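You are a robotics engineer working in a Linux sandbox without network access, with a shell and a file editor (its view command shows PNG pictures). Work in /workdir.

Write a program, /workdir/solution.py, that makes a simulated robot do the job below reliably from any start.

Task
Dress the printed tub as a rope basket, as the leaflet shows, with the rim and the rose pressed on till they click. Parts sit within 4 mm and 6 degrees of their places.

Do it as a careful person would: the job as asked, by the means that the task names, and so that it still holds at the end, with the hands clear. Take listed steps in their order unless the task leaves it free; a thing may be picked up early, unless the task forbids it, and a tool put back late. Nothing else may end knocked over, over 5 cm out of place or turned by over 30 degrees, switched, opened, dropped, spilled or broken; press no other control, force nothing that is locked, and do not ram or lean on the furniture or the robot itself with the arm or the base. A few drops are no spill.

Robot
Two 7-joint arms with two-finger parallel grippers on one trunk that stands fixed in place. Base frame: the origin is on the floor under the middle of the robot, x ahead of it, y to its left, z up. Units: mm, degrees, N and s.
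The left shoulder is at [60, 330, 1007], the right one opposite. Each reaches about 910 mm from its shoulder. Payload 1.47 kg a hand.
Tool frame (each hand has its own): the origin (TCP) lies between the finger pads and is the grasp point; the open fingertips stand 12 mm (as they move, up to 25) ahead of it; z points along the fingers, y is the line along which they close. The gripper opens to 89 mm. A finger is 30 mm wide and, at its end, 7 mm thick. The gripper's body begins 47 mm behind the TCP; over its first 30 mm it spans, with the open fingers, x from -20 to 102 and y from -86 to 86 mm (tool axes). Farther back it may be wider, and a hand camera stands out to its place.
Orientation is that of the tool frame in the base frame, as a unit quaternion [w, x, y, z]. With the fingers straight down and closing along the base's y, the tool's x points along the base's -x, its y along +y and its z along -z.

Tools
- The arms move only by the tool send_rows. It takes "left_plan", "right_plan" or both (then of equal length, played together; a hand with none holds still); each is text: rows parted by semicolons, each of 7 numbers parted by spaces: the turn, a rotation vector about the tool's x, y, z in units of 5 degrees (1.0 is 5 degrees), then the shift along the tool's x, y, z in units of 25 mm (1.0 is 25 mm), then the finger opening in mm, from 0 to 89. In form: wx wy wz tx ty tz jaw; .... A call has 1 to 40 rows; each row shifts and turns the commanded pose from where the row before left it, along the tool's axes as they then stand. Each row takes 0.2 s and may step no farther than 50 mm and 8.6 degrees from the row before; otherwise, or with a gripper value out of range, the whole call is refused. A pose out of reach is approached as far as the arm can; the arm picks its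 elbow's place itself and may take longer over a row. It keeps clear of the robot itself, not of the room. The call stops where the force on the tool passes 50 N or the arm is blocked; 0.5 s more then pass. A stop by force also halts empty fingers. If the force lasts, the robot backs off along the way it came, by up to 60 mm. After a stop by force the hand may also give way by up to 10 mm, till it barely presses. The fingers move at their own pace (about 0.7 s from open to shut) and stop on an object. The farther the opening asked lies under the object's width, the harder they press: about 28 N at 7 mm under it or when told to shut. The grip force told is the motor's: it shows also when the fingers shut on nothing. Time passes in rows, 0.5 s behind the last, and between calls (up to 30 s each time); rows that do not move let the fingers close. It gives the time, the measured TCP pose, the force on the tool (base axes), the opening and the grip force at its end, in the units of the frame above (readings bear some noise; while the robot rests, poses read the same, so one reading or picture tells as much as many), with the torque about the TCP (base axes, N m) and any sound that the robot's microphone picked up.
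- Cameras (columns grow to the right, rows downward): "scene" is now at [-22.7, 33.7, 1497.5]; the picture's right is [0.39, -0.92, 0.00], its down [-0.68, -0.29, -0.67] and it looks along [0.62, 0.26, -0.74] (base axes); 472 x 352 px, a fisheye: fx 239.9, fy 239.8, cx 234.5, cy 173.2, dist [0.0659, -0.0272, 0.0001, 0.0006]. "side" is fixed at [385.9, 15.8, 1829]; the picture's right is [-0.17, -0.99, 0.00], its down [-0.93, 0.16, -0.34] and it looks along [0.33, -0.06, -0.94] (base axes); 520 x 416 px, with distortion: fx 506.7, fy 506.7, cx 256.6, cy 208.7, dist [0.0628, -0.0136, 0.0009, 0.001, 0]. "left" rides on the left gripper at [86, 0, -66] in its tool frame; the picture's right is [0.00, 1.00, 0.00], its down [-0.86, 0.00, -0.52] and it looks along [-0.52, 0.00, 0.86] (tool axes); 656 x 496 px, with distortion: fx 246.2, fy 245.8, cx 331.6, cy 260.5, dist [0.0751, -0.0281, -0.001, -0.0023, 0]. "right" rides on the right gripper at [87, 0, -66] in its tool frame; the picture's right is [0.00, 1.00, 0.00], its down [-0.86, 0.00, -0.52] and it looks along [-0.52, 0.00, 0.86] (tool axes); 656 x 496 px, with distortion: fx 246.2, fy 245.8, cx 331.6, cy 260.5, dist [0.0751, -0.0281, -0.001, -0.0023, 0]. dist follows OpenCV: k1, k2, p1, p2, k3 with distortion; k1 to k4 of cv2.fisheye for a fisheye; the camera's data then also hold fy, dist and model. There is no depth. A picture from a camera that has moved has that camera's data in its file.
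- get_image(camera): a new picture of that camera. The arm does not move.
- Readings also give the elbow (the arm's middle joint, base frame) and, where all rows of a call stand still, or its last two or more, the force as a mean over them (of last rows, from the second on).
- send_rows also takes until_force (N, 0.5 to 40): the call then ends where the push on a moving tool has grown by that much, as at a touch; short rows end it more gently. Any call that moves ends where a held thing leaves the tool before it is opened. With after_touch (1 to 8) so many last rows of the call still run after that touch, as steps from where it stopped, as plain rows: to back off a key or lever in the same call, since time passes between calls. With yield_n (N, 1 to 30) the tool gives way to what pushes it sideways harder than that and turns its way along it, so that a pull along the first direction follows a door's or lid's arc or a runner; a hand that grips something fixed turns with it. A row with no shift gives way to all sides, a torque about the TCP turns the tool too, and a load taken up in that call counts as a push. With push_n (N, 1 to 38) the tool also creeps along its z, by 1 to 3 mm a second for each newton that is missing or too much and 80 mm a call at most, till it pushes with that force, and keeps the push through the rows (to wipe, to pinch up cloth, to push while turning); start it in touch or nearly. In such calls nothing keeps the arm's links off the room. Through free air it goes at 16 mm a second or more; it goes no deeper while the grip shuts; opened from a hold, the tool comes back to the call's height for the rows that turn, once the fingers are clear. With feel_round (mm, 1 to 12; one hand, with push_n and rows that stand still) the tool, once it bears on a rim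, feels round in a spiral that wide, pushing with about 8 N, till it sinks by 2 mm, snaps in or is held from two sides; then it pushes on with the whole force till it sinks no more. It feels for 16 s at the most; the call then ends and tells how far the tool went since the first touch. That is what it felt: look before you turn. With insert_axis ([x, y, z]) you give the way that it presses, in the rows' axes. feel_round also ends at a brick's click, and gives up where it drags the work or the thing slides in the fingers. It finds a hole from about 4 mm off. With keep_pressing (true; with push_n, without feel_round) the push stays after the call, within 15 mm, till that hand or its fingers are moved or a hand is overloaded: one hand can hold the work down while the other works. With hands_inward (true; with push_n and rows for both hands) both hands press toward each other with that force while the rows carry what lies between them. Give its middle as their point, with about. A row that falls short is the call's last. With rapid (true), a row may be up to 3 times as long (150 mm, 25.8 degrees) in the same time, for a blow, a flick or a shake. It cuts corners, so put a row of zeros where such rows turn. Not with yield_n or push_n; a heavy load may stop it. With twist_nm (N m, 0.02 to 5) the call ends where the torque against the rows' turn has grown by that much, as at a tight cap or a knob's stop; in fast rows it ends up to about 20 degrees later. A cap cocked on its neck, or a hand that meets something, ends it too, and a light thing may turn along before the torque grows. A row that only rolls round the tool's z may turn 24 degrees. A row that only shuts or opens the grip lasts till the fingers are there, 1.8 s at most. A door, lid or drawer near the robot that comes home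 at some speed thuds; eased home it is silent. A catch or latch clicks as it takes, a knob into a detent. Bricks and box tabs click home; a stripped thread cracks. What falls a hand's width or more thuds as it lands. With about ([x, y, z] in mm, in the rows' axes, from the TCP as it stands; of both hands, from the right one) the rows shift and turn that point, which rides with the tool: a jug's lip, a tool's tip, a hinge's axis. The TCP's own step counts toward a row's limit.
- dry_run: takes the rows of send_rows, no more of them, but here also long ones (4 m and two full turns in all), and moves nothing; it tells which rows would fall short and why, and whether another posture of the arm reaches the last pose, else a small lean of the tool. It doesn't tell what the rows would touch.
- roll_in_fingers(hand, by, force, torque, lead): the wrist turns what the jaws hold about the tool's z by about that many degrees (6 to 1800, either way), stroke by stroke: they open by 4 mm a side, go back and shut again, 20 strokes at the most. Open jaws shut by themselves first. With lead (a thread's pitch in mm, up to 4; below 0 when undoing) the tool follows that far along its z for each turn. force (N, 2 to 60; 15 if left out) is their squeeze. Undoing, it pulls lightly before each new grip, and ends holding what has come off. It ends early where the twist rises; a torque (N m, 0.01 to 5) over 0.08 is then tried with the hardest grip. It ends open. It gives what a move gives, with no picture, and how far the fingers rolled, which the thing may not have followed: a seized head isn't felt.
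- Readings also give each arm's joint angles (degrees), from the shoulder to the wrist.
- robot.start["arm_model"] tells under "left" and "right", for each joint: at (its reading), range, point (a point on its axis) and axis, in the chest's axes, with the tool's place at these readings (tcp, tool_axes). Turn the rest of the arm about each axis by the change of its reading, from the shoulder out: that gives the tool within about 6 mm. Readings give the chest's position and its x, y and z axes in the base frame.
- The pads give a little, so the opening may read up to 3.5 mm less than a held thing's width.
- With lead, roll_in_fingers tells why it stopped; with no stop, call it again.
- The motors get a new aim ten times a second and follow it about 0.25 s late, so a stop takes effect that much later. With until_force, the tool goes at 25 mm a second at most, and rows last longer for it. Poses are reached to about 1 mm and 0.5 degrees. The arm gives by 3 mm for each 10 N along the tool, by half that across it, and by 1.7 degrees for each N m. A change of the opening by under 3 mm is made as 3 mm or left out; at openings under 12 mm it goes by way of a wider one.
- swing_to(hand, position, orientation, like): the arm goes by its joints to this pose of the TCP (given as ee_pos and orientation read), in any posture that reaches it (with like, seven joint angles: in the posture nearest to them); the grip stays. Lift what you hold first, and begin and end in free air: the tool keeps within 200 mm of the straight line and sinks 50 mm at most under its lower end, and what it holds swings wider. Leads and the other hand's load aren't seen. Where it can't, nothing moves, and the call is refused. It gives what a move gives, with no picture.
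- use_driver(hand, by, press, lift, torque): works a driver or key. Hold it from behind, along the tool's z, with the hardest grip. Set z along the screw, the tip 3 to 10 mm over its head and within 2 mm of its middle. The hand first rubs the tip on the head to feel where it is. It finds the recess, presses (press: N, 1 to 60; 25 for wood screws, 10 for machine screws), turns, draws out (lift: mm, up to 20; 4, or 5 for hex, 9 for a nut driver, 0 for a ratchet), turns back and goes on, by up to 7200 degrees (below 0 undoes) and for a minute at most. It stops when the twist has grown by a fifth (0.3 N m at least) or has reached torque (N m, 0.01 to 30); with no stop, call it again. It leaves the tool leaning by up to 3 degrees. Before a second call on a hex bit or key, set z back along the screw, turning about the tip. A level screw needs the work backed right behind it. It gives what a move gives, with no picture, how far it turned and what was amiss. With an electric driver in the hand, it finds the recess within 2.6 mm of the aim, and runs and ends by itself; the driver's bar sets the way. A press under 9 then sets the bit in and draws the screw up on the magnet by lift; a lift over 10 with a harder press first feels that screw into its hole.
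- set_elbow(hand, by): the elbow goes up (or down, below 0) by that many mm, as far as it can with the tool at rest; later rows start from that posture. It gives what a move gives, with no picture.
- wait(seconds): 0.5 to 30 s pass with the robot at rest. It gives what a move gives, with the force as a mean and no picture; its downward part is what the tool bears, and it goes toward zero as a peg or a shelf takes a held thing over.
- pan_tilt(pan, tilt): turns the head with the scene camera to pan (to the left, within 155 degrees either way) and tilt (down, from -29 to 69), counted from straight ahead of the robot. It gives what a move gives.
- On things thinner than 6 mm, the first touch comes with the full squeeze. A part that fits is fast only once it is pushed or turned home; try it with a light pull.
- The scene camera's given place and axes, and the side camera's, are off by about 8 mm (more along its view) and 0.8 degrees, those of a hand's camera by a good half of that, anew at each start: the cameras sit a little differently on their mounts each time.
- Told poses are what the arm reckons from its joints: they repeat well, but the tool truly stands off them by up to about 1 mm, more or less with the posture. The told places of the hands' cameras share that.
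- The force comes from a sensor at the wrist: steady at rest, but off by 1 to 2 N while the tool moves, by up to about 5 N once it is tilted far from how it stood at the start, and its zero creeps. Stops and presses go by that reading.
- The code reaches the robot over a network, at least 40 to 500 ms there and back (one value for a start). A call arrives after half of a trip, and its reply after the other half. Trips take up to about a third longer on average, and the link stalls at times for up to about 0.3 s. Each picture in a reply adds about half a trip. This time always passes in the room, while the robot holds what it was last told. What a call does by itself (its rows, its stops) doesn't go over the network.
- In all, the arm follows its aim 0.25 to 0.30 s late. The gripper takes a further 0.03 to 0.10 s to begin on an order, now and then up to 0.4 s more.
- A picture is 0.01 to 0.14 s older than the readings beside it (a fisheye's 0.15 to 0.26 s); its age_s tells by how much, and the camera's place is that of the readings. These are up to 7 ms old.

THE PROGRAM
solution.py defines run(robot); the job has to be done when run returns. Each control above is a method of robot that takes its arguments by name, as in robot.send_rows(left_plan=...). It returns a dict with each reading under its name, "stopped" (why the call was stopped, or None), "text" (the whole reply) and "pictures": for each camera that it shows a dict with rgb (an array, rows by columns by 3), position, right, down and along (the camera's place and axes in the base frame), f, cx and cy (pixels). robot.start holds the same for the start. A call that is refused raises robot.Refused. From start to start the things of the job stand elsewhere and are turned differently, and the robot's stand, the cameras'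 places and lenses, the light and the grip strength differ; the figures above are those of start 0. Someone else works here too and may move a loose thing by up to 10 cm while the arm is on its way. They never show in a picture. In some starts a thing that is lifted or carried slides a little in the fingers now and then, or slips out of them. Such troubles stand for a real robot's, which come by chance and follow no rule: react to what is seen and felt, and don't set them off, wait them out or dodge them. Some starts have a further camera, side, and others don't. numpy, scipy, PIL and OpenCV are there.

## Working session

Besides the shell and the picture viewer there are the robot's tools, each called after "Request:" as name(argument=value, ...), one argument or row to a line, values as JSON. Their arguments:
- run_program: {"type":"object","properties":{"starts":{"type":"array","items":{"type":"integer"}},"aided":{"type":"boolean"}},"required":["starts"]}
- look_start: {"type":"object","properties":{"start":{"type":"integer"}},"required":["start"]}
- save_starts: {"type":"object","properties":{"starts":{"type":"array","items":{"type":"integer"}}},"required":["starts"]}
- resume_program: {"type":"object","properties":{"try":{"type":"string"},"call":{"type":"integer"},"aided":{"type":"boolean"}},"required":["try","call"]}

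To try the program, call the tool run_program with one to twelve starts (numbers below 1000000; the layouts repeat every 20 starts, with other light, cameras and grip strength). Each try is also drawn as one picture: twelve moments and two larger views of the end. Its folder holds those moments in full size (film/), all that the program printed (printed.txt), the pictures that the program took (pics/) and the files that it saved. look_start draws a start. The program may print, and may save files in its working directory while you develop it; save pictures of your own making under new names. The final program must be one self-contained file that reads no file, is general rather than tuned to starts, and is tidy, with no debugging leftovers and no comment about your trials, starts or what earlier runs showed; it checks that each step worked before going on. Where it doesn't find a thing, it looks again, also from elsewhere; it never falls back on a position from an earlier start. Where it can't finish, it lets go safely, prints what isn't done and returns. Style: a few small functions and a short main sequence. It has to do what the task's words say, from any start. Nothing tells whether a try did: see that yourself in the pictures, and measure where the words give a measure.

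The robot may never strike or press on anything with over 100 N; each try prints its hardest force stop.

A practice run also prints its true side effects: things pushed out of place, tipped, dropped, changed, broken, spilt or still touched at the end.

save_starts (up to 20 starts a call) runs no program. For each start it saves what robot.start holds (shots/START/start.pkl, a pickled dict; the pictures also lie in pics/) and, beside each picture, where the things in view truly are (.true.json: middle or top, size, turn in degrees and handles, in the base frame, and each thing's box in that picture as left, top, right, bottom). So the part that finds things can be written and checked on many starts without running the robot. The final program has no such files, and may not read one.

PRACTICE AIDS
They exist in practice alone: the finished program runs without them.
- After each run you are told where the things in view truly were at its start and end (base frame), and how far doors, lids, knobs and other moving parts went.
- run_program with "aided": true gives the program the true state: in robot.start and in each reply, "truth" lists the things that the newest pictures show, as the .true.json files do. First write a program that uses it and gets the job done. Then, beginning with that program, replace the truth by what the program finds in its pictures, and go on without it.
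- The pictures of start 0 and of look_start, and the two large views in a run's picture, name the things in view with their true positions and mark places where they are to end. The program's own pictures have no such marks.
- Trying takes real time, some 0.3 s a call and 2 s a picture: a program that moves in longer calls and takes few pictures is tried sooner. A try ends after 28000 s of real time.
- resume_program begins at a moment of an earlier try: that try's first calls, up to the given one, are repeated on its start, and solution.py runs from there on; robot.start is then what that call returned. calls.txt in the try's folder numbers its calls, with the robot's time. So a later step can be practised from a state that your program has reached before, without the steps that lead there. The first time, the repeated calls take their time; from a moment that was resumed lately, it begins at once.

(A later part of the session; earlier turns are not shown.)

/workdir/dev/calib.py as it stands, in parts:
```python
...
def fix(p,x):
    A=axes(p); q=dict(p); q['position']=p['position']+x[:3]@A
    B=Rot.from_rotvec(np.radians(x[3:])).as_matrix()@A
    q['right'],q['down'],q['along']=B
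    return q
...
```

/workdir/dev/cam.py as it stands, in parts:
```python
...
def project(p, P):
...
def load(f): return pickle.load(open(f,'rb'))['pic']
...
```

```bash
cd /workdir; cat dev/kin.py dev/calib.py dev/fit0.py dev/fit1.py dev/fing.py dev/mont.py; cat dev/e7.py
```

```text
import numpy as np, pickle
from scipy.spatial.transform import Rotation as Rot
from scipy.optimize import least_squares
class Kin:
    def __init__(s,st,h):
        m=st['arm_model'][h]; s.at=np.array(m['at']); s.rng=np.array(m['range']); s.pt=np.array(m['point'])+st['chest position']; s.ax=np.array(m['axis'])
        s.tcp=np.array(m['tcp'])+st['chest position']; s.R=np.array(m['tool_axes']).T
    def fk(s,q):
        p=s.tcp.copy();R=s.R.copy()
        Ms=Rot.from_rotvec(s.ax*np.radians(q-s.at)[:,None]).as_matrix()
        for i in range(6,-1,-1):
            p=s.pt[i]+Ms[i]@(p-s.pt[i]); R=Ms[i]@R
        return p,R
    def ik(s,p,R,q0):
        def f(q):
            a,B=s.fk(q); return np.r_[a-p,200*Rot.from_matrix(B@R.T).as_rotvec(),.003*(q-q0)]
        r=least_squares(f,np.clip(q0,s.rng[:,0]+1,s.rng[:,1]-1),bounds=s.rng.T)
        return r.x,np.linalg.norm(r.fun[:6])
import sys; sys.path.insert(0,'/workdir/dev')
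from cam import *
from scipy.spatial.transform import Rotation as Rot
from scipy.optimize import least_squares
import itertools,time
np.set_printoptions(precision=2,suppress=True,linewidth=160)
def fix(p,x):
    A=axes(p); q=dict(p); q['position']=p['position']+x[:3]@A
    B=Rot.from_rotvec(np.radians(x[3:])).as_matrix()@A
    q['right'],q['down'],q['along']=B
    return q
def feats(p,z=755,c=(680,0),half=520,s=1.0):
    g=(np.arange(int(2*half*s))-half*s+.5)/s
    P=np.stack(np.broadcast_arrays(c[0]-g[:,None],c[1]-g[None,:],z),-1)
    loc=(P-p['position'])@axes(p).T
    uv=project(p,P).astype(np.float32)
    ok=(loc[...,2]>0)&(np.hypot(loc[...,0],loc[...,1])<1.6*loc[...,2])&(uv[...,0]>4)&(uv[...,0]<651)&(uv[...,1]>4)&(uv[...,1]<400)&(np.linalg.norm(loc,axis=2)<2*(p['position'][2]-z))
    im=cv2.remap(cv2.cvtColor(p['rgb'],cv2.COLOR_RGB2GRAY),uv[...,0],uv[...,1],cv2.INTER_CUBIC)
    sift=cv2.SIFT_create(contrastThreshold=.015,enable_precise_upscale=True)
    k,d=sift.detectAndCompute(im,ok.astype(np.uint8))
    pt=np.array([a.pt for a in k]); W=np.c_[c[0]-(pt[:,1]-half*s+.5)/s,c[1]-(pt[:,0]-half*s+.5)/s,np.full(len(pt),z)]
    loc=(W-p['position'])@axes(p).T
    return W,loc/np.linalg.norm(loc,axis=1)[:,None],d
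def calib(ps,verbose=True):
    F=[feats(p,c=(680,ps[0]['position'][1]*.7),half=400,s=1.3) for p in ps]; M=[]
    for i,j in itertools.combinations(range(len(ps)),2):
        m=cv2.BFMatcher().knnMatch(F[i][2],F[j][2],k=2)
        m=[(a.queryIdx,a.trainIdx) for a,b in m if a.distance<.8*b.distance and np.linalg.norm(F[i][0][a.queryIdx]-F[j][0][a.trainIdx])<50]
        if len(m): m=np.array(m); M.append((i,j,F[i][1][m[:,0]],F[j][1][m[:,1]]))
    if verbose: print([len(m[2]) for m in M])
    def res(x,full=False):
        Q=[fix(p,x) for p in ps]; out=[];Z=[]
        for i,j,a,b in M:
            a=a@axes(Q[i]); b=b@axes(Q[j]); n=np.cross(a,b); n/=np.linalg.norm(n,axis=1)[:,None]
            out.append(n@(Q[i]['position']-Q[j]['position']))
        return np.r_[np.concatenate(out),x[:3]/4*.3,x[3:]/.5*.3]
    x=np.zeros(6)
    for sc in (4,1.5,.6):
        r=least_squares(res,x,loss='cauchy',f_scale=sc); x=r.x
    cov=np.linalg.inv(r.jac.T@r.jac)*.5**2
    if verbose: print(x,'sd',np.sqrt(np.diag(cov)),'med',np.median(abs(r.fun)).round(2),(abs(r.fun)<1).sum())
    return x
if __name__=='__main__':
    for R,n in (('006_start0',6),('007_start0',4),('008_start1',4)):
        for h in ('left','right'):
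            ps=[load(f'/workdir/runs/{R}/cal_{h}_{i}.pkl') for i in range(n)]
            print(R,h); t=time.time(); calib(ps); print(time.time()-t)
import sys; sys.path.insert(0,'/workdir/dev')
from cam import *
from calib import fix
from scipy.optimize import least_squares
from scipy.ndimage import map_coordinates, convolve1d
np.set_printoptions(precision=2,suppress=True,linewidth=160)
A=np.linspace(0,2*np.pi,72,endpoint=False); RAD=np.c_[np.cos(A),np.sin(A),0*A]; TAN=np.c_[-np.sin(A),np.cos(A),0*A]
def warm(p):
    if 'u' not in p:
        g=cv2.GaussianBlur(p['rgb'].astype(np.float32),(0,0),.6)
        p['u']=np.log((g[...,0]+8)/(g[...,2]+8)); p['red']=(g[...,0]-g[...,1])/(g.sum(2)+30)
    return p
def outline(sh,c,eye):
    "sh: list of (r,z0,z1,sign)"
    P=[];S=[]
    for r,z0,z1,s in sh:
        q=c+r*RAD; far=((q-eye)*RAD).sum(1)>0
        P.append(q+np.outer(np.where(far==(s>0),z1,z0),[0,0,1])); S.append(s*RAD)
    return np.vstack(P),np.vstack(S),np.vstack([TAN]*len(sh))
def edges(p,P,S,T,reach,key):
    uv=project(p,P); t=project(p,P+T)-uv; n=np.c_[t[:,1],-t[:,0]]; n/=np.linalg.norm(n,axis=1)[:,None]
    n*=np.sign(((project(p,P+S)-uv)*n).sum(1))[:,None]
    s=np.arange(-reach-2,reach+2.01,.25)
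    X=uv[:,None]+s[None,:,None]*n[:,None]
    v=map_coordinates(p[key],[X[...,1],X[...,0]],order=1,cval=np.nan)
    if key=='u': v=np.minimum(v-v.min(1)[:,None],.35)
    k=np.arange(-8,9); k=-k*np.exp(-k**2/32.); k/=k[k>0].sum()
    g=np.nan_to_num(convolve1d(v,-k,axis=1))[:,8:-8]; i=g.argmax(1); st=g.max(1)
    ok=(st>.07)&(i>0)&(i<g.shape[1]-1)
    return uv+s[8:-8][i][:,None]*n,n,ok
SH={'braid':([(57.5,3,22,1),(52,0,25,-1)],'u'),'plait':([(57.5,3,9,1),(52,0,12,-1)],'u'),'pearl':([(58,4,10,1),(52,0,14,-1)],'u'),'rim':([(57.5,0,16,1),(47,13,16,-1)],'red'),'lid':([(56,8,10,1)],'u')}
TH={'left':[('braid',602,190),('braid',752,190),('plait',602,340),('rim',752,340)],'right':[('lid',602,-190),('braid',752,-190),('plait',602,-340),('pearl',752,-340)]}
def calib(ps,th,verbose=True):
    n=len(th); x=np.r_[np.zeros(6),749,np.array([t[1:] for t in th],float).ravel(),np.zeros(2*n)]
    def cen(x,k): return np.r_[x[7+2*k:9+2*k],x[6]]
    for reach in (14,8,4,2.5):
        O=[]
        for i,p in enumerate(ps):
            q=fix(warm(p),x[:6])
            for k,t in enumerate(th):
                sh,key=SH[t[0]]; dr=x[7+2*n+2*k:9+2*n+2*k]
                sh=[(r+d,a,b,s) for (r,a,b,s),d in zip(sh,dr)]
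                P,S,T=outline(sh,cen(x,k),q['position']); e,nn,ok=edges(q,P,S,T,reach,key)
                which=np.repeat(np.arange(len(sh)),72); rad=np.vstack([RAD]*len(sh))
                O.append((i,k,(P-cen(x,k)-dr[which][:,None]*rad)[ok],e[ok],nn[ok],which[ok],rad[ok]))
        def res(x):
            Q=[fix(p,x[:6]) for p in ps]
            return np.concatenate([((project(Q[i],P+cen(x,k)+x[7+2*n+2*k+w][:,None]*rad)-e)*nn).sum(1) for i,k,P,e,nn,w,rad in O]+[x[7+2*n:]*.1])
        r=least_squares(res,x,loss='cauchy',f_scale=reach/4); x=r.x
    if verbose: print(x[:6],'z',x[6].round(2),'dxy',x[7:7+2*n]-np.array([t[1:] for t in th]).ravel(),'\n     dr',x[7+2*n:],'med',np.median(abs(r.fun)).round(2),len(r.fun))
    return x
if __name__=='__main__':
    for R,n in (('006_start0',6),('007_start0',4),('008_start1',4)):
        for h in ('left','right'):
            ps=[load(f'/workdir/runs/{R}/cal_{h}_{i}.pkl') for i in range(n)]
            print(R,h,end=' '); calib(ps,TH[h])
from fit0 import *
import glob
K=['braid','plait','pearl','rim','lid']
def shape(k,v):
    H={'braid':25,'plait':12,'pearl':14,'rim':16,'lid':0}[k]
    return [(v[0],v[1],v[2],1)]+([] if k=='lid' else [(v[3],v[4],v[5],-1)])
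V0=np.array([[59,3,22,51.2,0,25],[59,3,9,51.2,0,12],[59,4,10,51.2,0,14],[57,0,16,46,13,16],[56.5,8,10,0,0,0]],float)
names={'braid hoop':0,'plait hoop':1,'pearl hoop':2,'satin rim':3,'coiled tub lid':4}
R='/workdir/runs/'
groups=[glob.glob(R+'006_start0/cal_left*')+glob.glob(R+'007_start0/cal_left*'),glob.glob(R+'006_start0/cal_right*')+glob.glob(R+'007_start0/cal_right*'),glob.glob(R+'008_start1/cal_left*'),glob.glob(R+'008_start1/cal_right*'),glob.glob(R+'011_start2/c?.pkl')+glob.glob(R+'010_start2/lidtop*.pkl')+glob.glob(R+'011_start2/rimpressed.pkl')]
D=[]
for g,fs in enumerate(groups):
    for f in sorted(fs):
        d=pickle.load(open(f,'rb')); th=[(names[t['name']],np.r_[t['centre'][:2],749]) for t in d['truth'] if t['name'] in names and t['foot_top_z'][0]==749 and np.linalg.norm(np.array(t['centre'][:2])-d['pic']['position'][:2])<330]
        D.append((g,warm(d['pic']),th,f))
G=len(groups); x=np.r_[V0.ravel(),np.zeros(6*G+3*G)]
def cam(x,g,p):
    q=fix(p,x[30+9*g:36+9*g]); q['position']=q['position']+x[36+9*g:39+9*g]; return q
for reach in (14,8,4,3):
    O=[]
    for i,(g,p,th,f) in enumerate(D):
        q=cam(x,g,p)
        for k,c in th:
            P,S,T=outline(shape(K[k],x[6*k:6*k+6]),c,q['position']); e,nn,ok=edges(q,P,S,T,reach,'red' if k==3 else 'u')
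            if ok.sum()>30: O.append((i,k,c,q['position'],e[ok],nn[ok],ok))
    def parts(x):
        Q=[cam(x,g,p) for g,p,th,f in D]
        return [((project(Q[i],outline(shape(K[k],x[6*k:6*k+6]),c,eye)[0][ok])-e)*nn).sum(1) for i,k,c,eye,e,nn,ok in O]
    r=least_squares(lambda x:np.concatenate(parts(x)+[(x[:30]-V0.ravel())*.05,x[30:].reshape(G,9)[:,6:].ravel()*2]),x,loss='cauchy',f_scale=reach/4,max_nfev=8); x=r.x
print(x[:30].reshape(5,6)); print(x[30:].reshape(G,9))
rs=parts(x)
print([(D[i][3][-22:-4],round(float(np.median(abs(np.concatenate([r for r,o in zip(rs,O) if o[0]==i])))),2)) for i in range(len(D)) if any(o[0]==i for o in O)])
pickle.dump(x,open('/tmp/x.pkl','wb'))
from fit0 import *
R='/workdir/runs/'
x=pickle.load(open('/tmp/x.pkl','rb'))[30:].reshape(-1,9)
fs=[('006_start0/cal_left_2','left'),('006_start0/cal_right_2','right'),('008_start1/cal_left_2','left'),('008_start1/cal_right_2','right'),('010_start2/lidtop2','right')]
rows=[]
for (f,h),xx in zip(fs,x):
    d=pickle.load(open(R+f+'.pkl','rb')); p,Rm=d['poses'][h]; q=fix(d['pic'],xx[:6])
    print(((d['pic']['position']-p)@Rm),((q['position']-p)@Rm))
    s=8; y=np.arange(-70,70,1/s); z=np.arange(-5,20,1/s)
    P=np.stack(np.broadcast_arrays(15.,y[None],z[:,None]),-1)@Rm.T+p
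    uv=project(q,P).astype(np.float32); im=cv2.remap(q['rgb'],uv[...,0],uv[...,1],cv2.INTER_CUBIC)
    im=(255*(im/255.)**.5).astype(np.uint8)
    for yy in (-51.5,-44.5,44.5,51.5): cv2.line(im,(int((yy+70)*s),0),(int((yy+70)*s),999),(255,0,0),1)
    cv2.line(im,(0,17*s),(9999,17*s),(255,0,0),1)
    rows.append(im)
cv2.imwrite('/workdir/v/a.png',np.vstack(rows)[:,:,::-1])
import sys,pickle,cv2,numpy as np
# usage: mont.py out cols scale files...
out,cols,sc=sys.argv[1],int(sys.argv[2]),float(sys.argv[3])
ims=[]
for f in sys.argv[4:]:
    if f.endswith('.pkl'):
        d=pickle.load(open(f,'rb')); im=d['pic']['rgb'][:,:,::-1]
    else: im=cv2.imread(f)
    if im.shape[:2]==(496,656): im=im[::-1,::-1]
    else: im=cv2.resize(im,(656,496),interpolation=cv2.INTER_CUBIC)
    im=cv2.resize(im,None,fx=sc,fy=sc,interpolation=cv2.INTER_CUBIC if sc>1 else cv2.INTER_AREA)
    cv2.putText(im,f.split('/')[-1][:-4],(5,15),0,.5,(255,0,0),1)
    ims.append(im)
while len(ims)%cols: ims.append(ims[0]*0)
cv2.imwrite(out,np.vstack([np.hstack(ims[i:i+cols]) for i in range(0,len(ims),cols)]))
def find(b,name,cam='side'):
    c=[t for t in truth(b,cam) if name in t['name'] and 'board' not in t['name']]
    for t in c: print('      ',t['name'],t['centre'],t['yaw'],t['tilt'],t['foot_top_z'])
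    return np.array(c[0]['centre']) if c else None
def up(b,h,d,step=15):
    b.go(h,b.pose(h)[0]+[0,0,d],step=step,hold=1,quiet=True)
def run(robot):
    b = Bot(robot); h='right'; Q=dict(quiet=True)
    R=ori(0,14,0); tip=R@[0,0,24.5]
    b.go(h,[560,-120,860],R,jaw=40,**Q)
    c=find(b,'lid',h); c[2]=749
    b.go(h,c+[0,0,60]-tip,R,hold=2,**Q); b.pic(h,'lidpre')
    b.go(h,c+[0,0,17]-tip,R,step=15,hold=2)
    b.go(h,jaw=0,hold=3); b.pic(h,'lidgrip')
    up(b,h,150); find(b,'lid',h)
    t=find(b,'printed',h); t[2]=881
    b.go(h,t+[0,0,17+20]-tip,R,hold=2); b.pic(h,'lidover'); find(b,'lid',h)
    b.go(h,t+[0,0,17-5]-tip,R,step=2,until_force=4); find(b,'lid',h)
    b.go(h,jaw=36,hold=2); up(b,h,40); find(b,'lid',h)
    c=find(b,'rose'); 
    c=np.array([587,-20,749.])
    b.go(h,c+[0,0,190]-tip,R,jaw=50,**Q)
    b.go(h,c+[0,0,60]-tip,R,hold=2,**Q); b.pic(h,'rosepre'); c=find(b,'rose',h); c[2]=749
    b.go(h,c+[0,0,6]-tip,R,step=15,hold=2)
    b.go(h,jaw=0,hold=3); b.pic(h,'rosegrip')
    up(b,h,175); find(b,'rose',h)
    t=find(b,'lid',h); t[2]=905
    b.go(h,t+[0,0,6+18]-tip,R,hold=2); b.pic(h,'roseover'); find(b,'rose',h)
    b.go(h,t+[0,0,6-5]-tip,R,step=1,until_force=3); find(b,'rose',h)
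    for i in range(8):
        r=b.go(h,b.pose(h)[0]-[0,0,4],R,step=2,hold=1)
        if 'heard' in r['text']: break
    find(b,'rose',h)
    b.go(h,b.pose(h)[0]+[0,0,4*(i+1)],R,step=4,hold=1)
    b.go(h,jaw=45,hold=2); up(b,h,40); b.pic(h,'done'); find(b,'rose',h); find(b,'lid',h)
```

View /workdir/start0/pics/000_scene.png

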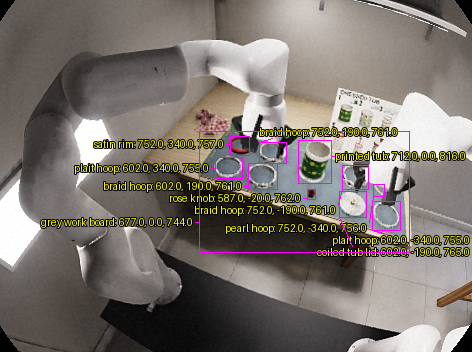

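```bash
cd /workdir; ls runs/008_start1 runs/012_start2 runs/011_start2; python3 dev/mont.py v/a.png 3 0.75 runs/008_start1/cal_left_[0-3].pkl runs/008_start1/cal_right_[0-1].pkl; cat dev/e5.py; cat runs/008_start1/printed.txt | head -80
```

```text
runs/008_start1:
b1after.pkl
b1grip.pkl
b1over.pkl
b1pre.pkl
b1up.pkl
b2after.pkl
b2grip.pkl
b2over.pkl
b2pre.pkl
b2up.pkl
cal_left_0.pkl
cal_left_1.pkl
cal_left_2.pkl
cal_left_3.pkl
cal_right_0.pkl
cal_right_1.pkl
cal_right_2.pkl
cal_right_3.pkl
calls.txt
film
film.png
p1after.pkl
p1grip.pkl
p1over.pkl
p1pre.pkl
p1up.pkl
p2grip.pkl
p2over.pkl
p2pre.pkl
p2up.pkl
p2xpre.pkl
peafter.pkl
pegrip.pkl
peover.pkl
pepre.pkl
peup.pkl
pics
printed.txt
solution.py

runs/011_start2:
c0.pkl
c1.pkl
c2.pkl
c3.pkl
c4.pkl
c5.pkl
c6.pkl
c7.pkl
c8.pkl
calls.txt
film
film.png
pics
printed.txt
rimpressed.pkl
solution.py

runs/012_start2:
calls.txt
done.pkl
film
film.png
lidgrip.pkl
lidover.pkl
lidpre.pkl
pics
printed.txt
rosegrip.pkl
roseover.pkl
rosepre.pkl
solution.py
TIP=24
def find(b,name,near=None,cam='side',r=110,pr=True):
    T=truth(b,cam)
    c=[t for t in T if name in t['name'] and 'board' not in t['name']]
    if near is not None: c=[t for t in c if np.linalg.norm(np.array(t['centre'][:2])-near[:2])<r]
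    c.sort(key=lambda t:-t['centre'][2])
    for t in c[:(9 if name=='' else 1)]: print('      ',t['name'],t['centre'],t['yaw'],t['tilt'],t['foot_top_z'])
    return c[0] if c else None
def ring(b,name,xy,H,depth,rg=55,tag=''):
    h='left' if xy[1]>0 else 'right'; sg=1 if h=='left' else -1
    R=ori(0,0,90*sg); Q=dict(quiet=True)
    print('==',name,xy)
    assert not tag.endswith('xx')
    b.go(h,[xy[0]-rg,xy[1],950],R,jaw=30,**Q)
    b.go(h,[xy[0]-rg,xy[1],830],R,hold=2,**Q)
    b.pic(h,tag+'pre')
    t=find(b,name,np.array(xy),h); c=t['centre']
    b.go(h,[c[0]-rg,c[1],810],R,**Q)
    b.go(h,[c[0]-rg,c[1],749+H+TIP-depth],R,step=15,hold=2,**Q)
    b.go(h,jaw=0,hold=3)
    b.pic(h,tag+'grip')
    b.go(h,[c[0]-rg,c[1],950],R,step=25,hold=2,**Q)
    b.pic(h,tag+'up')
    t=find(b,name,np.array(c),h)
    if t is None or t['centre'][2]<900: return ring(b,name,xy,H,depth,rg,tag+'x')
    b.go(h,[712-rg,0,950],R,step=25,hold=2)
    b.pic(h,tag+'over')
    t=find(b,name,np.array([712,0]),h); tub=find(b,'printed',None,h)['centre']
    if t is None or t['centre'][2]<900: return ring(b,name,xy,H,depth,rg,tag+'x')
    p=b.pose(h)[0]; d=np.array(tub[:2])-t['centre'][:2]
    b.go(h,[p[0]+d[0],p[1]+d[1],935],R,hold=1,**Q)
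    b.go(h,[p[0]+d[0],p[1]+d[1],884+TIP+1 if 'rim' not in name else 880],R,step=3,until_force=4)
    find(b,name,np.array([712,0]),h)
    b.go(h,jaw=24,hold=3)
    b.go(h,b.pose(h)[0]+[0,0,50],R,step=25,hold=2,**Q)
    b.pic(h,tag+'after')
    find(b,name,np.array([712,0]),h)
    b.go(h,[520,220*sg,980],R,**Q)
def run(robot):
    b = Bot(robot)
    home(b,'left'); home(b,'right')
    b.go('left',[520,220,980],ori(0,0,180)); b.go('left',[520,220,980],ori(0,0,90))
    ring(b,'rim',[752,340],16,10,rg=52,tag='rim')
    finish(b)

def finish(b):
    h='right'; Q=dict(quiet=True)
    R=ori(15,15,180)
    b.go(h,[600,-100,980],R,jaw=89,**Q)
    b.go(h,[700,0,960],R,hold=2)
    b.pic(h,'rimtop')
    c=np.array(find(b,'printed',None,h)['centre']); find(b,'rim',None,h)
    corner=R@np.array([-15,0,12]); print(corner)
    p=np.array([c[0],c[1],900])-corner
    b.go(h,p,R,step=15,hold=1)
    b.go(h,p-[0,0,20],R,step=2,until_force=4)
    find(b,'rim',None,h)
    for i in range(8):
        b.go(h,b.pose(h)[0]-[0,0,2],R,step=1,hold=2)
        if b.last[h+'_contact_force'][2]>35: break
    find(b,'rim',None,h)
    b.go(h,[700,0,960],R,hold=2)
    b.pic(h,'rimtop2'); find(b,'',c[:2],h)
    b.go(h,[620,-190,960],R,hold=2); b.pic(h,'lidtop')
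    c=find(b,'lid',None,h)['centre']
    b.go(h,[c[0],c[1],830],R,hold=2); b.pic(h,'lidtop2')
    b.go(h,[c[0]-130,c[1],850],ori(0,20,90),hold=2); 
    b.go(h,[c[0]-90,c[1],790],ori(0,55,0),hold=2); b.pic(h,'lidside')
    b.go(h,[c[0]-100,-20,790],ori(0,55,0),hold=2); b.pic(h,'roseside')
    b.go(h,[c[0]-100,-100,900],ori(0,20,0),hold=2)
left [7.8, -17.2, -6.7, 124.0, -2.3, 73.2, -87.8] 5.2
right [6.6, -17.4, -6.0, 124.2, -1.7, 73.0, -88.5] 7.1
t21.4 left at [519.5 220.5 978.7] err [-0.5  0.5 -1.3] 0.2deg F [0.4, -0.2, 0.6] T [0.05, 0.05, 0.0] w 88.8 0.1 stop  []
t36.0 right at [ 519.8 -219.5  980.2] err [-0.2  0.5  0.2] 0.1deg F [0.3, -0.4, 0.4] T [0.05, 0.05, 0.0] w 88.8 0.0 stop  []
== braid [602, 190]
       braid hoop [602.0, 190.0, 761.0] -90.0 0 [749.0, 774.0]
t43.2 left at [546.9 190.1 788.2] err [ 0.   0.  -0.1] 0.0deg F [-0.2, 0.1, 0.0] T [0.0, -0.01, 0.01] w 8.8 27.9 stop  []
       braid hoop [601.0, 190.0, 923.0] -90.0 0 [910.0, 936.0]
t48.9 left at [657.1   0.7 950.5] err [0.1 0.7 0.5] 0.2deg F [0.0, 0.1, -0.3] T [-0.01, 0.01, 0.0] w 8.8 28.0 stop  []
       braid hoop [712.0, 0.0, 924.0] -90.0 0 [911.0, 937.0]
       printed tub [712.0, 0.0, 816.0] -90.0 0 [749.0, 884.0]
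t52.8 left at [656.9   1.  909.9] err [-0.2  0.3  0.9] 0.4deg F [-0.3, -0.1, 0.1] T [0.02, -0.02, 0.01] w 8.8 27.6 stop  []
       braid hoop [712.0, 1.0, 883.0] -90.0 0 [870.0, 896.0]
t54.5 left at [656.9   1.1 909.7] err [ 0.   0.1 -0.2] 0.1deg F [0.1, -0.2, 0.3] T [0.03, 0.02, 0.01] w 23.9 0.0 stop  []
       braid hoop [713.0, -1.0, 769.0] -87.0 0 [757.0, 782.0]
== braid [752, -190]
       braid hoop [756.0, -134.0, 761.0] -88.0 0 [749.0, 774.0]
t66.9 right at [ 701.2 -133.7  788.4] err [0. 0. 1.] 0.0deg F [0.2, 0.0, 0.3] T [0.0, 0.05, 0.0] w 8.8 27.5 stop  []
       braid hoop [755.0, -135.0, 923.0] -88.0 0 [910.0, 935.0]
t72.1 right at [656.6   0.2 950.2] err [-0.4  0.2  0.2] 0.5deg F [0.2, -0.1, 0.4] T [0.01, 0.03, 0.0] w 8.8 28.4 stop  []
       braid hoop [710.0, 0.0, 923.0] -88.0 1 [910.0, 936.0]
       printed tub [712.0, 0.0, 816.0] -90.0 0 [749.0, 884.0]
t76.0 right at [657.9   0.5 909.7] err [-0.7  0.3  0.7] 0.2deg F [0.3, 0.0, 0.4] T [0.0, 0.05, -0.01] w 8.8 27.9 stop  []
       braid hoop [712.0, 0.0, 883.0] -88.0 0 [871.0, 896.0]
t77.7 right at [657.7   0.1 909.6] err [-0.2 -0.4 -0.1] 0.3deg F [0.1, 0.0, 0.0] T [0.0, 0.01, -0.01] w 23.9 0.1 stop  []
       braid hoop [711.0, -1.0, 794.0] -88.0 0 [782.0, 807.0]
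== plait [602, 340]
       plait hoop [602.0, 340.0, 755.0] -90.0 0 [749.0, 761.0]
t90.4 left at [547.2 340.3 778.9] err [0.  0.1 0. ] 0.0deg F [-0.2, 0.1, -0.1] T [-0.01, -0.02, 0.0] w 8.8 27.9 stop  []
       plait hoop [602.0, 339.0, 926.0] -90.0 0 [920.0, 932.0]
t97.3 left at [657.4   0.6 948.7] err [ 0.4  0.6 -1.3] 0.2deg F [-0.1, 0.1, 0.0] T [-0.02, 0.0, 0.0] w 8.8 28.4 stop  []
       plait hoop [712.0, 0.0, 926.0] -90.0 0 [919.0, 932.0]
       printed tub [712.0, 0.0, 816.0] -90.0 0 [749.0, 884.0]
t101.2 left at [658.    0.6 909.6] err [0.6 0.  0.6] 0.2deg F [-0.3, -0.2, 0.1] T [0.04, -0.03, 0.01] w 8.8 27.8 stop  []
       plait hoop [713.0, 0.0, 886.0] -90.0 0 [880.0, 893.0]
t103.0 left at [658.    0.8 909.6] err [0.  0.2 0. ] 0.0deg F [-0.4, -0.4, 0.3] T [0.06, -0.05, 0.01] w 23.9 0.0 stop  []
       plait hoop [712.0, -1.0, 813.0] -91.0 0 [807.0, 819.0]
== pearl [752, -340]
       pearl hoop [752.0, -340.0, 756.0] -90.0 0 [749.0, 763.0]
t115.0 right at [ 696.3 -339.6  778.5] err [ 0.  -0.1  0. ] 0.0deg F [0.2, -0.2, 0.3] T [0.03, 0.05, 0.0] w 8.8 28.2 stop  []
       pearl hoop [751.0, -341.0, 928.0] -89.0 1 [920.0, 935.0]
t121.7 right at [655.7   0.7 950.4] err [-1.3  0.7  0.4] 0.2deg F [0.2, -0.2, 0.3] T [0.03, 0.03, -0.01] w 8.8 27.4 stop  []
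       pearl hoop [710.0, 1.0, 928.0] -89.0 1 [920.0, 935.0]
       printed tub [712.0, 0.0, 816.0] -90.0 0 [749.0, 884.0]
t125.6 right at [657.5  -0.1 909. ] err [-0.2  0.2  0. ] 0.4deg F [0.1, 0.2, 0.5] T [-0.02, 0.05, 0.0] w 8.8 28.1 stop  []
       pearl hoop [711.0, 0.0, 886.0] -90.0 1 [879.0, 894.0]
t127.4 right at [657.5  -0.1 909. ] err [0. 0. 0.] 0.5deg F [0.0, -0.2, 0.2] T [0.03, 0.01, 0.0] w 23.9 0.0 stop  []
       pearl hoop [714.0, 0.0, 826.0] -96.0 0 [819.0, 833.0]
== plait [602, -340]
       plait hoop [602.0, -340.0, 755.0] -90.0 0 [749.0, 761.0]
t138.9 right at [ 547.3 -339.8  778.8] err [ 0.   0.  -0.1] 0.0deg F [0.1, -0.1, -0.1] T [0.01, 0.03, 0.0] w 8.8 28.3 stop  []
       plait hoop [600.0, -341.0, 928.0] -90.0 0 [921.0, 934.0]
t144.1 right at [ 604.3 -163.1  950.1] err [ -52.7 -163.1    0.1] 0.2deg F [0.4, 0.2, 0.1] T [-0.02, 0.06, 0.0] w 0.0 22.4 stop stopped in row 8 (right hand): the held thing left the tool; ['heard: thud']
       plait hoop [712.0, 1.0, 813.0] -92.0 0 [807.0, 819.0]
       printed tub [712.0, 0.0, 816.0] -90.0 0 [749.0, 884.0]
== plait [602, -340]
Traceback (most recent call last):
  File "solution.py", line 116, in run
    ring(b,'plait',[602,-340],12,6,tag='p2')
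    ~~~~^^^^^^^^^^^^^^^^^^^^^^^^^^^^^^^^^^^^
  File "solution.py", line 95, in ring
    if t is None or t['centre'][2]<900: return ring(b,name,xy,H,depth,rg,tag+'x')
                                               ~~~~^^^^^^^^^^^^^^^^^^^^^^^^^^^^^^
  File "solution.py", line 83, in ring
    t=find(b,name,np.array(xy),h); c=t['centre']
                                     ~^^^^^^^^^^
TypeError: 'NoneType' object is not subscriptable
```

View /workdir/v/a.png

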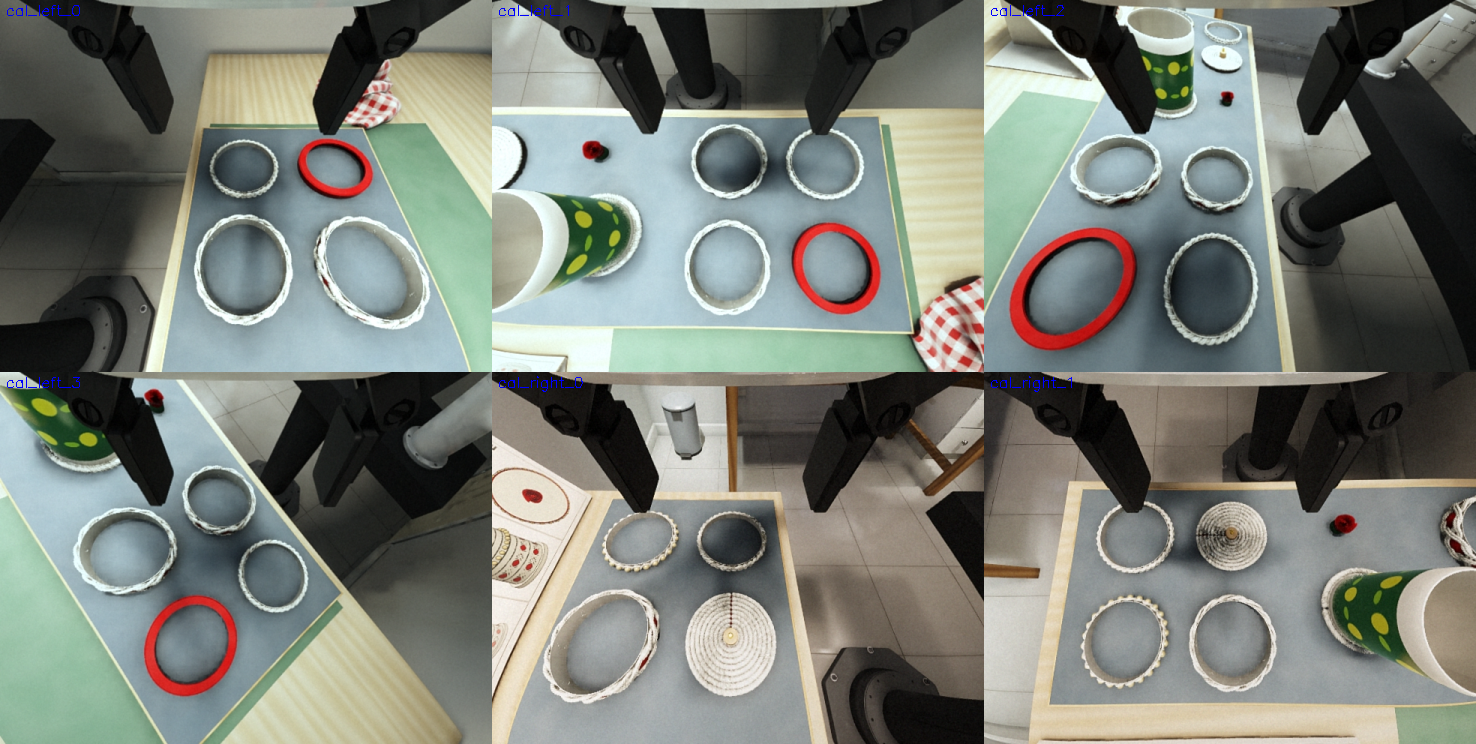

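```bash
cd /workdir; ls v; python3 dev/mont.py v/a.png 3 0.75 runs/008_start1/{b1pre,b1grip,b1up,b1over,b1after,p1pre,p1up,p1over,peafter}.pkl; python3 dev/mont.py v/b.png 3 0.75 runs/012_start2/{lidpre,lidgrip,lidover,rosepre,rosegrip,roseover,done}.pkl runs/011_start2/rimpressed.pkl runs/010_start2/lidtop.pkl; cat shots/0/pics/*left.true.json | head -60
```

```text
a.png
b.png
leaf.png
sides.png
{"time_s": 0.0, "things": [{"name": "printed tub", "centre": [712.0, 0.0, 816.0], "size": [119.0, 119.0, 135.0], "yaw": -90.0, "tilt": 0, "foot_top_z": [749.0, 884.0], "box": [214, 299, 283, 402]}, {"name": "braid hoop", "centre": [602.0, 190.0, 761.0], "size": [117.0, 117.0, 25.0], "yaw": -90.0, "tilt": 0, "foot_top_z": [749.0, 774.0], "box": [315, 248, 382, 308]}, {"name": "braid hoop", "centre": [752.0, -190.0, 761.0], "size": [117.0, 117.0, 25.0], "yaw": -90.0, "tilt": 0, "foot_top_z": [749.0, 774.0], "box": [122, 315, 187, 366]}, {"name": "plait hoop", "centre": [602.0, 340.0, 755.0], "size": [117.0, 117.0, 12.0], "yaw": -90.0, "tilt": 0, "foot_top_z": [749.0, 761.0], "box": [398, 247, 467, 304]}, {"name": "pearl hoop", "centre": [752.0, -340.0, 756.0], "size": [117.0, 117.0, 14.0], "yaw": -90.0, "tilt": 0, "foot_top_z": [749.0, 763.0], "box": [47, 317, 117, 362]}, {"name": "plait hoop", "centre": [602.0, -340.0, 755.0], "size": [117.0, 117.0, 12.0], "yaw": -90.0, "tilt": 0, "foot_top_z": [749.0, 761.0], "box": [-3, 247, 81, 306]}, {"name": "braid hoop", "centre": [752.0, 190.0, 761.0], "size": [117.0, 117.0, 25.0], "yaw": -90.0, "tilt": 0, "foot_top_z": [749.0, 774.0], "box": [318, 313, 375, 362]}, {"name": "coiled tub lid", "centre": [602.0, -190.0, 765.0], "size": [112.0, 112.0, 32.0], "yaw": -90.0, "tilt": 0, "foot_top_z": [749.0, 781.0], "box": [90, 250, 165, 305]},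 {"name": "satin rim", "centre": [752.0, 340.0, 757.0], "size": [115.0, 115.0, 16.0], "yaw": -90.0, "tilt": 0, "foot_top_z": [749.0, 765.0], "box": [389, 313, 444, 358]}, {"name": "rose knob", "centre": [587.0, -20.0, 762.0], "size": [32.0, 32.0, 27.0], "yaw": -90.0, "tilt": 0, "foot_top_z": [749.0, 776.0], "box": [217, 263, 237, 283]}, {"name": "grey work board", "centre": [677.0, 0.0, 744.0], "size": [880.0, 320.0, 9.0], "yaw": -90.0, "tilt": 0, "foot_top_z": [740.0, 749.0], "box": [-45, 229, 504, 364]}]}
```

View /workdir/v/a.png

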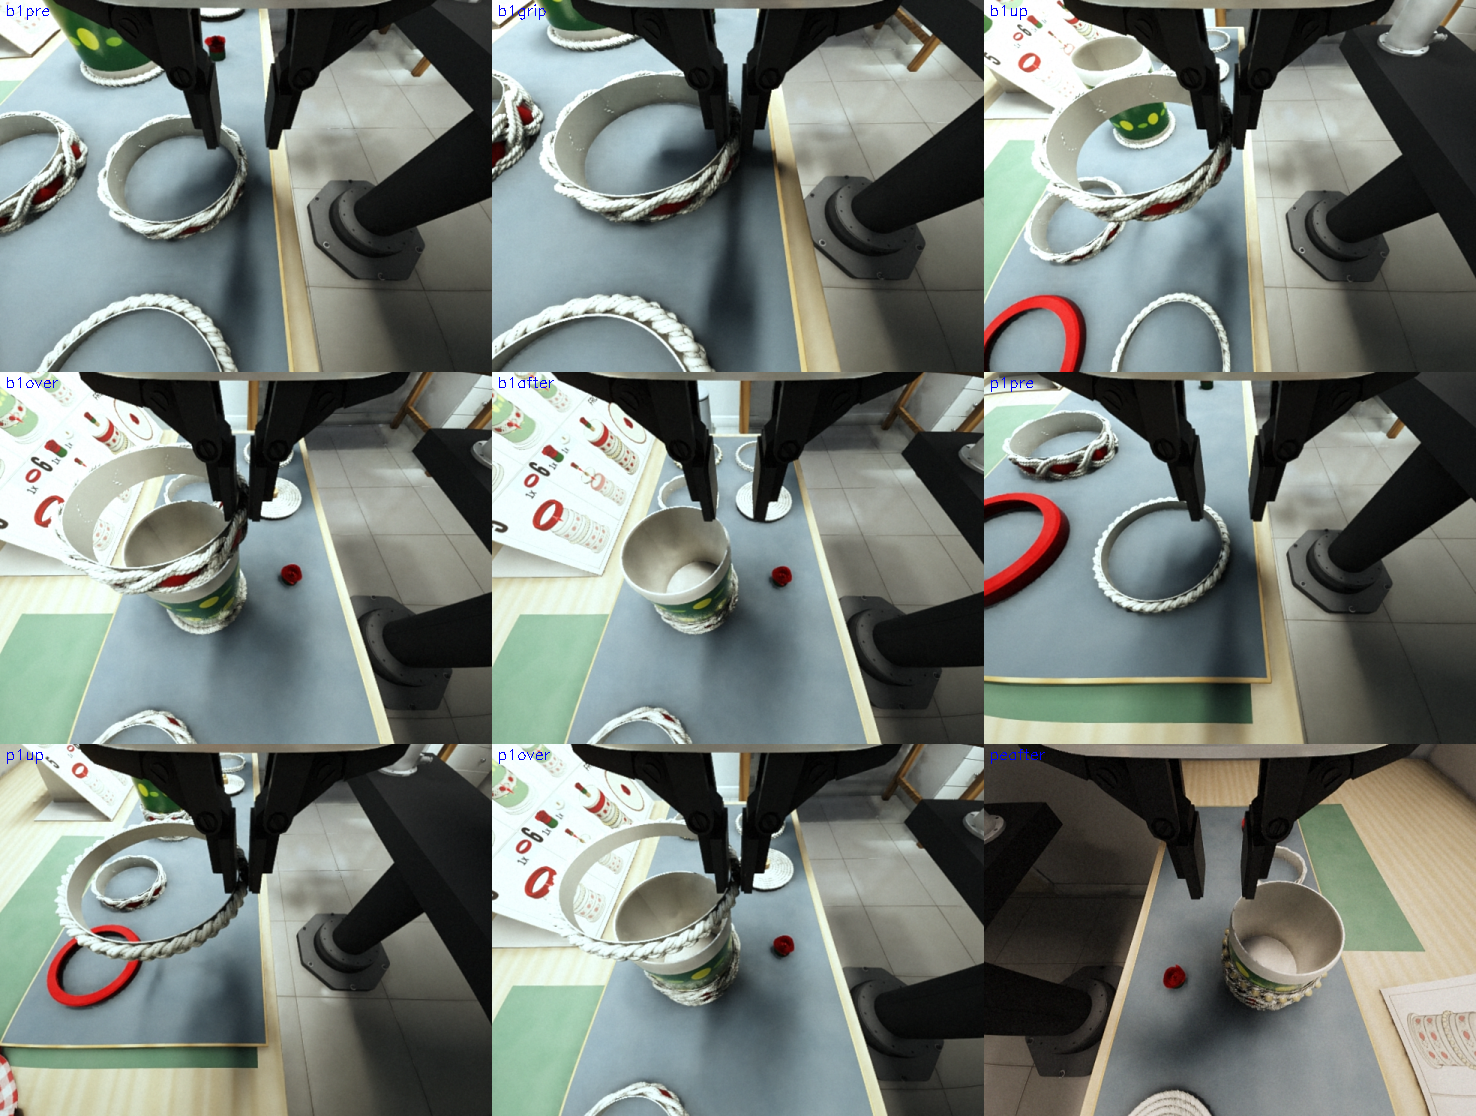

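View /workdir/v/b.png

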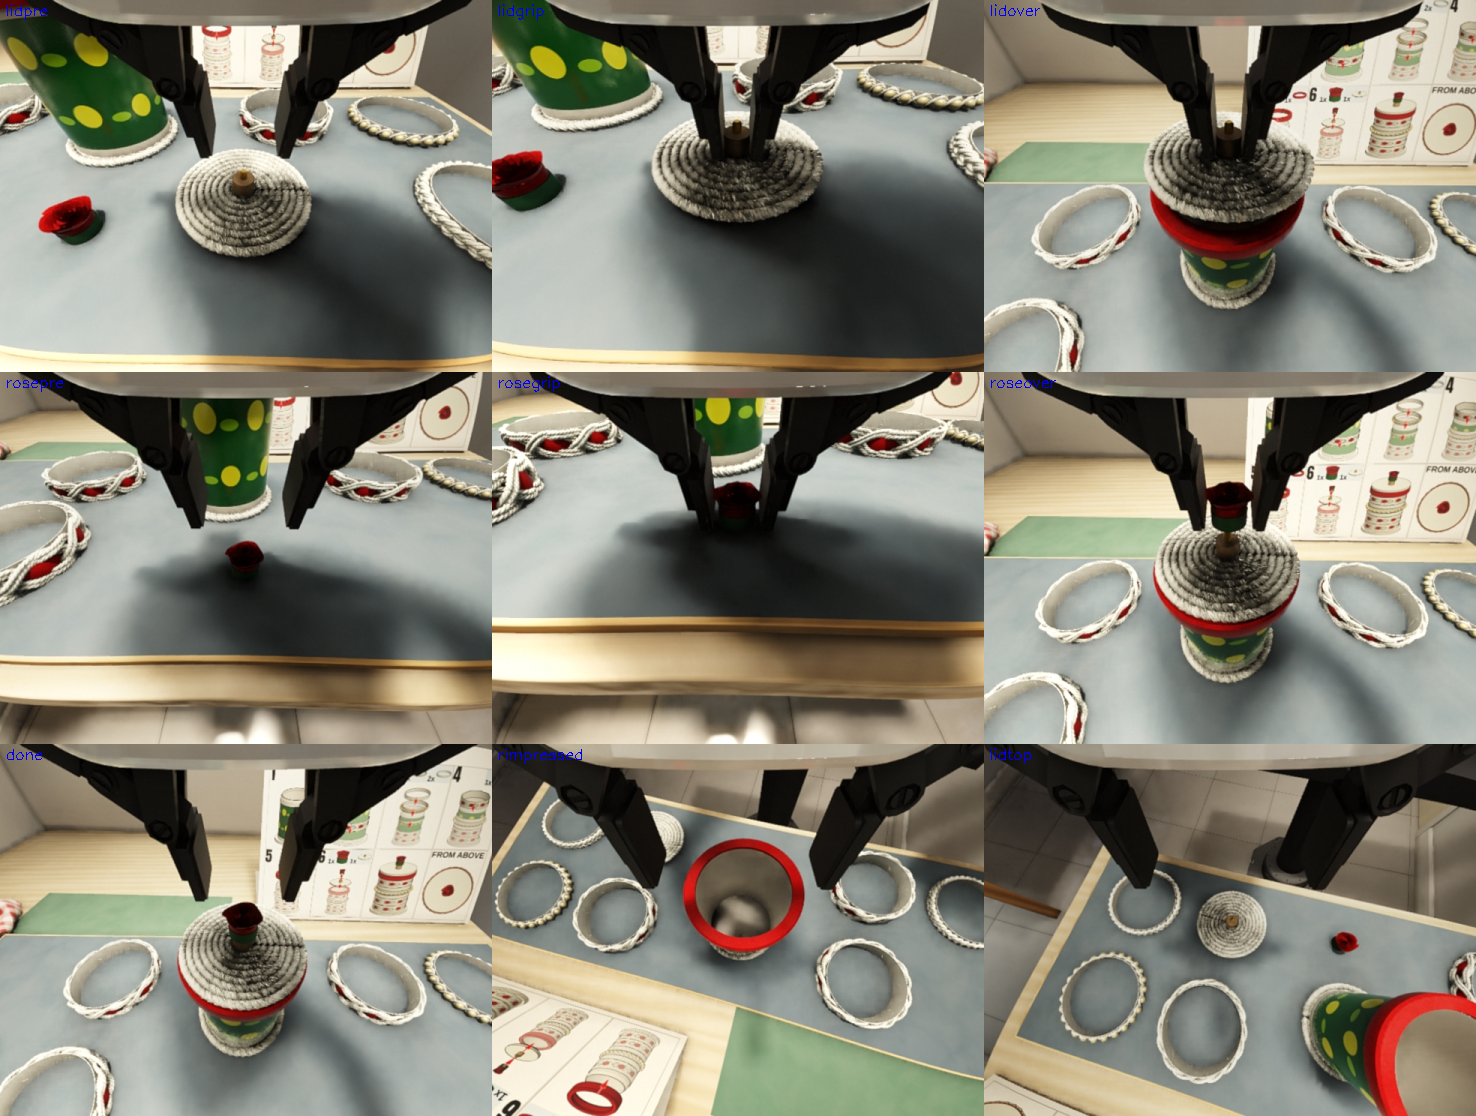

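```bash
cd /workdir; cat > dev/f2.py <<'E'
from fit0 import *
R='/workdir/runs/'
x=pickle.load(open('/tmp/x.pkl','rb'))[30:].reshape(-1,9)
print(x)
fs=[('006_start0/cal_left_1','left'),('006_start0/cal_right_1','right'),('008_start1/cal_left_2','left'),('008_start1/cal_right_2','right')]
rows=[]
for (f,h),xx in zip(fs,x):
    d=pickle.load(open(R+f+'.pkl','rb')); p,Rm=d['poses'][h]; q=fix(d['pic'],xx[:6])
    print(((d['pic']['position']-p)@Rm),((q['position']-p)@Rm), d['pic'].keys())
    s=5; im=cv2.resize((255*(q['rgb']/255.)**.5).astype(np.uint8),None,fx=s,fy=s,interpolation=cv2.INTER_CUBIC)
    for sg in (1,-1):
        pts=np.array([[15,51.4,-20],[15,51.4,12],[15,44.4,12],[-15,44.4,12],[-15,44.4,-20]])*[1,sg,1]
        uv=(project(q,pts@Rm.T+p)+.5)*s-.5
        cv2.polylines(im,[np.round(uv*16).astype(np.int32)],False,(255,0,0),1,cv2.LINE_AA,4)
    rows.append(np.hstack([im[290*s:430*s,150*s:260*s],im[290*s:430*s,400*s:510*s]])[::-1,::-1])
cv2.imwrite('/workdir/v/a.png',np.vstack([np.hstack(rows[:2]),np.hstack(rows[2:])])[:,:,::-1])
E
cd dev; ls /tmp/x.pkl || python3 fit1.py; python3 f2.py
```

```text
/tmp/x.pkl
[[ 2.64 -2.08  4.95 -0.63 -0.12 -0.06 -0.    0.94  3.03]
 [ 2.39  6.07 -4.97 -0.61  0.28  0.12 -1.06  0.43  0.42]
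 [ 0.12 -2.84 -3.38  0.39 -0.07  0.63  1.41  0.69  2.86]
 [-2.41  3.49 -0.44 -0.42 -0.01 -0.05  0.24  0.01 -0.16]
 [ 0.22  4.56 -1.26 -0.02 -0.43  0.37 -0.59 -1.18 -0.66]]
[ 85.73   0.16 -64.64] [ 84.96   2.79 -59.32] dict_keys(['position', 'right', 'down', 'along', 'f', 'cx', 'cy', 'fy', 'dist', 'model', 'age_s', 'rgb'])
[ 87.44  -0.8  -66.68] [ 84.82   1.59 -74.07] dict_keys(['position', 'right', 'down', 'along', 'f', 'cx', 'cy', 'fy', 'dist', 'model', 'age_s', 'rgb'])
[ 86.2   -0.01 -65.21] [ 90.38   0.11 -66.63] dict_keys(['position', 'right', 'down', 'along', 'f', 'cx', 'cy', 'fy', 'dist', 'model', 'age_s', 'rgb'])
[ 85.63  -0.02 -66.59] [ 82.87  -2.44 -68.77] dict_keys(['position', 'right', 'down', 'along', 'f', 'cx', 'cy', 'fy', 'dist', 'model', 'age_s', 'rgb'])
```

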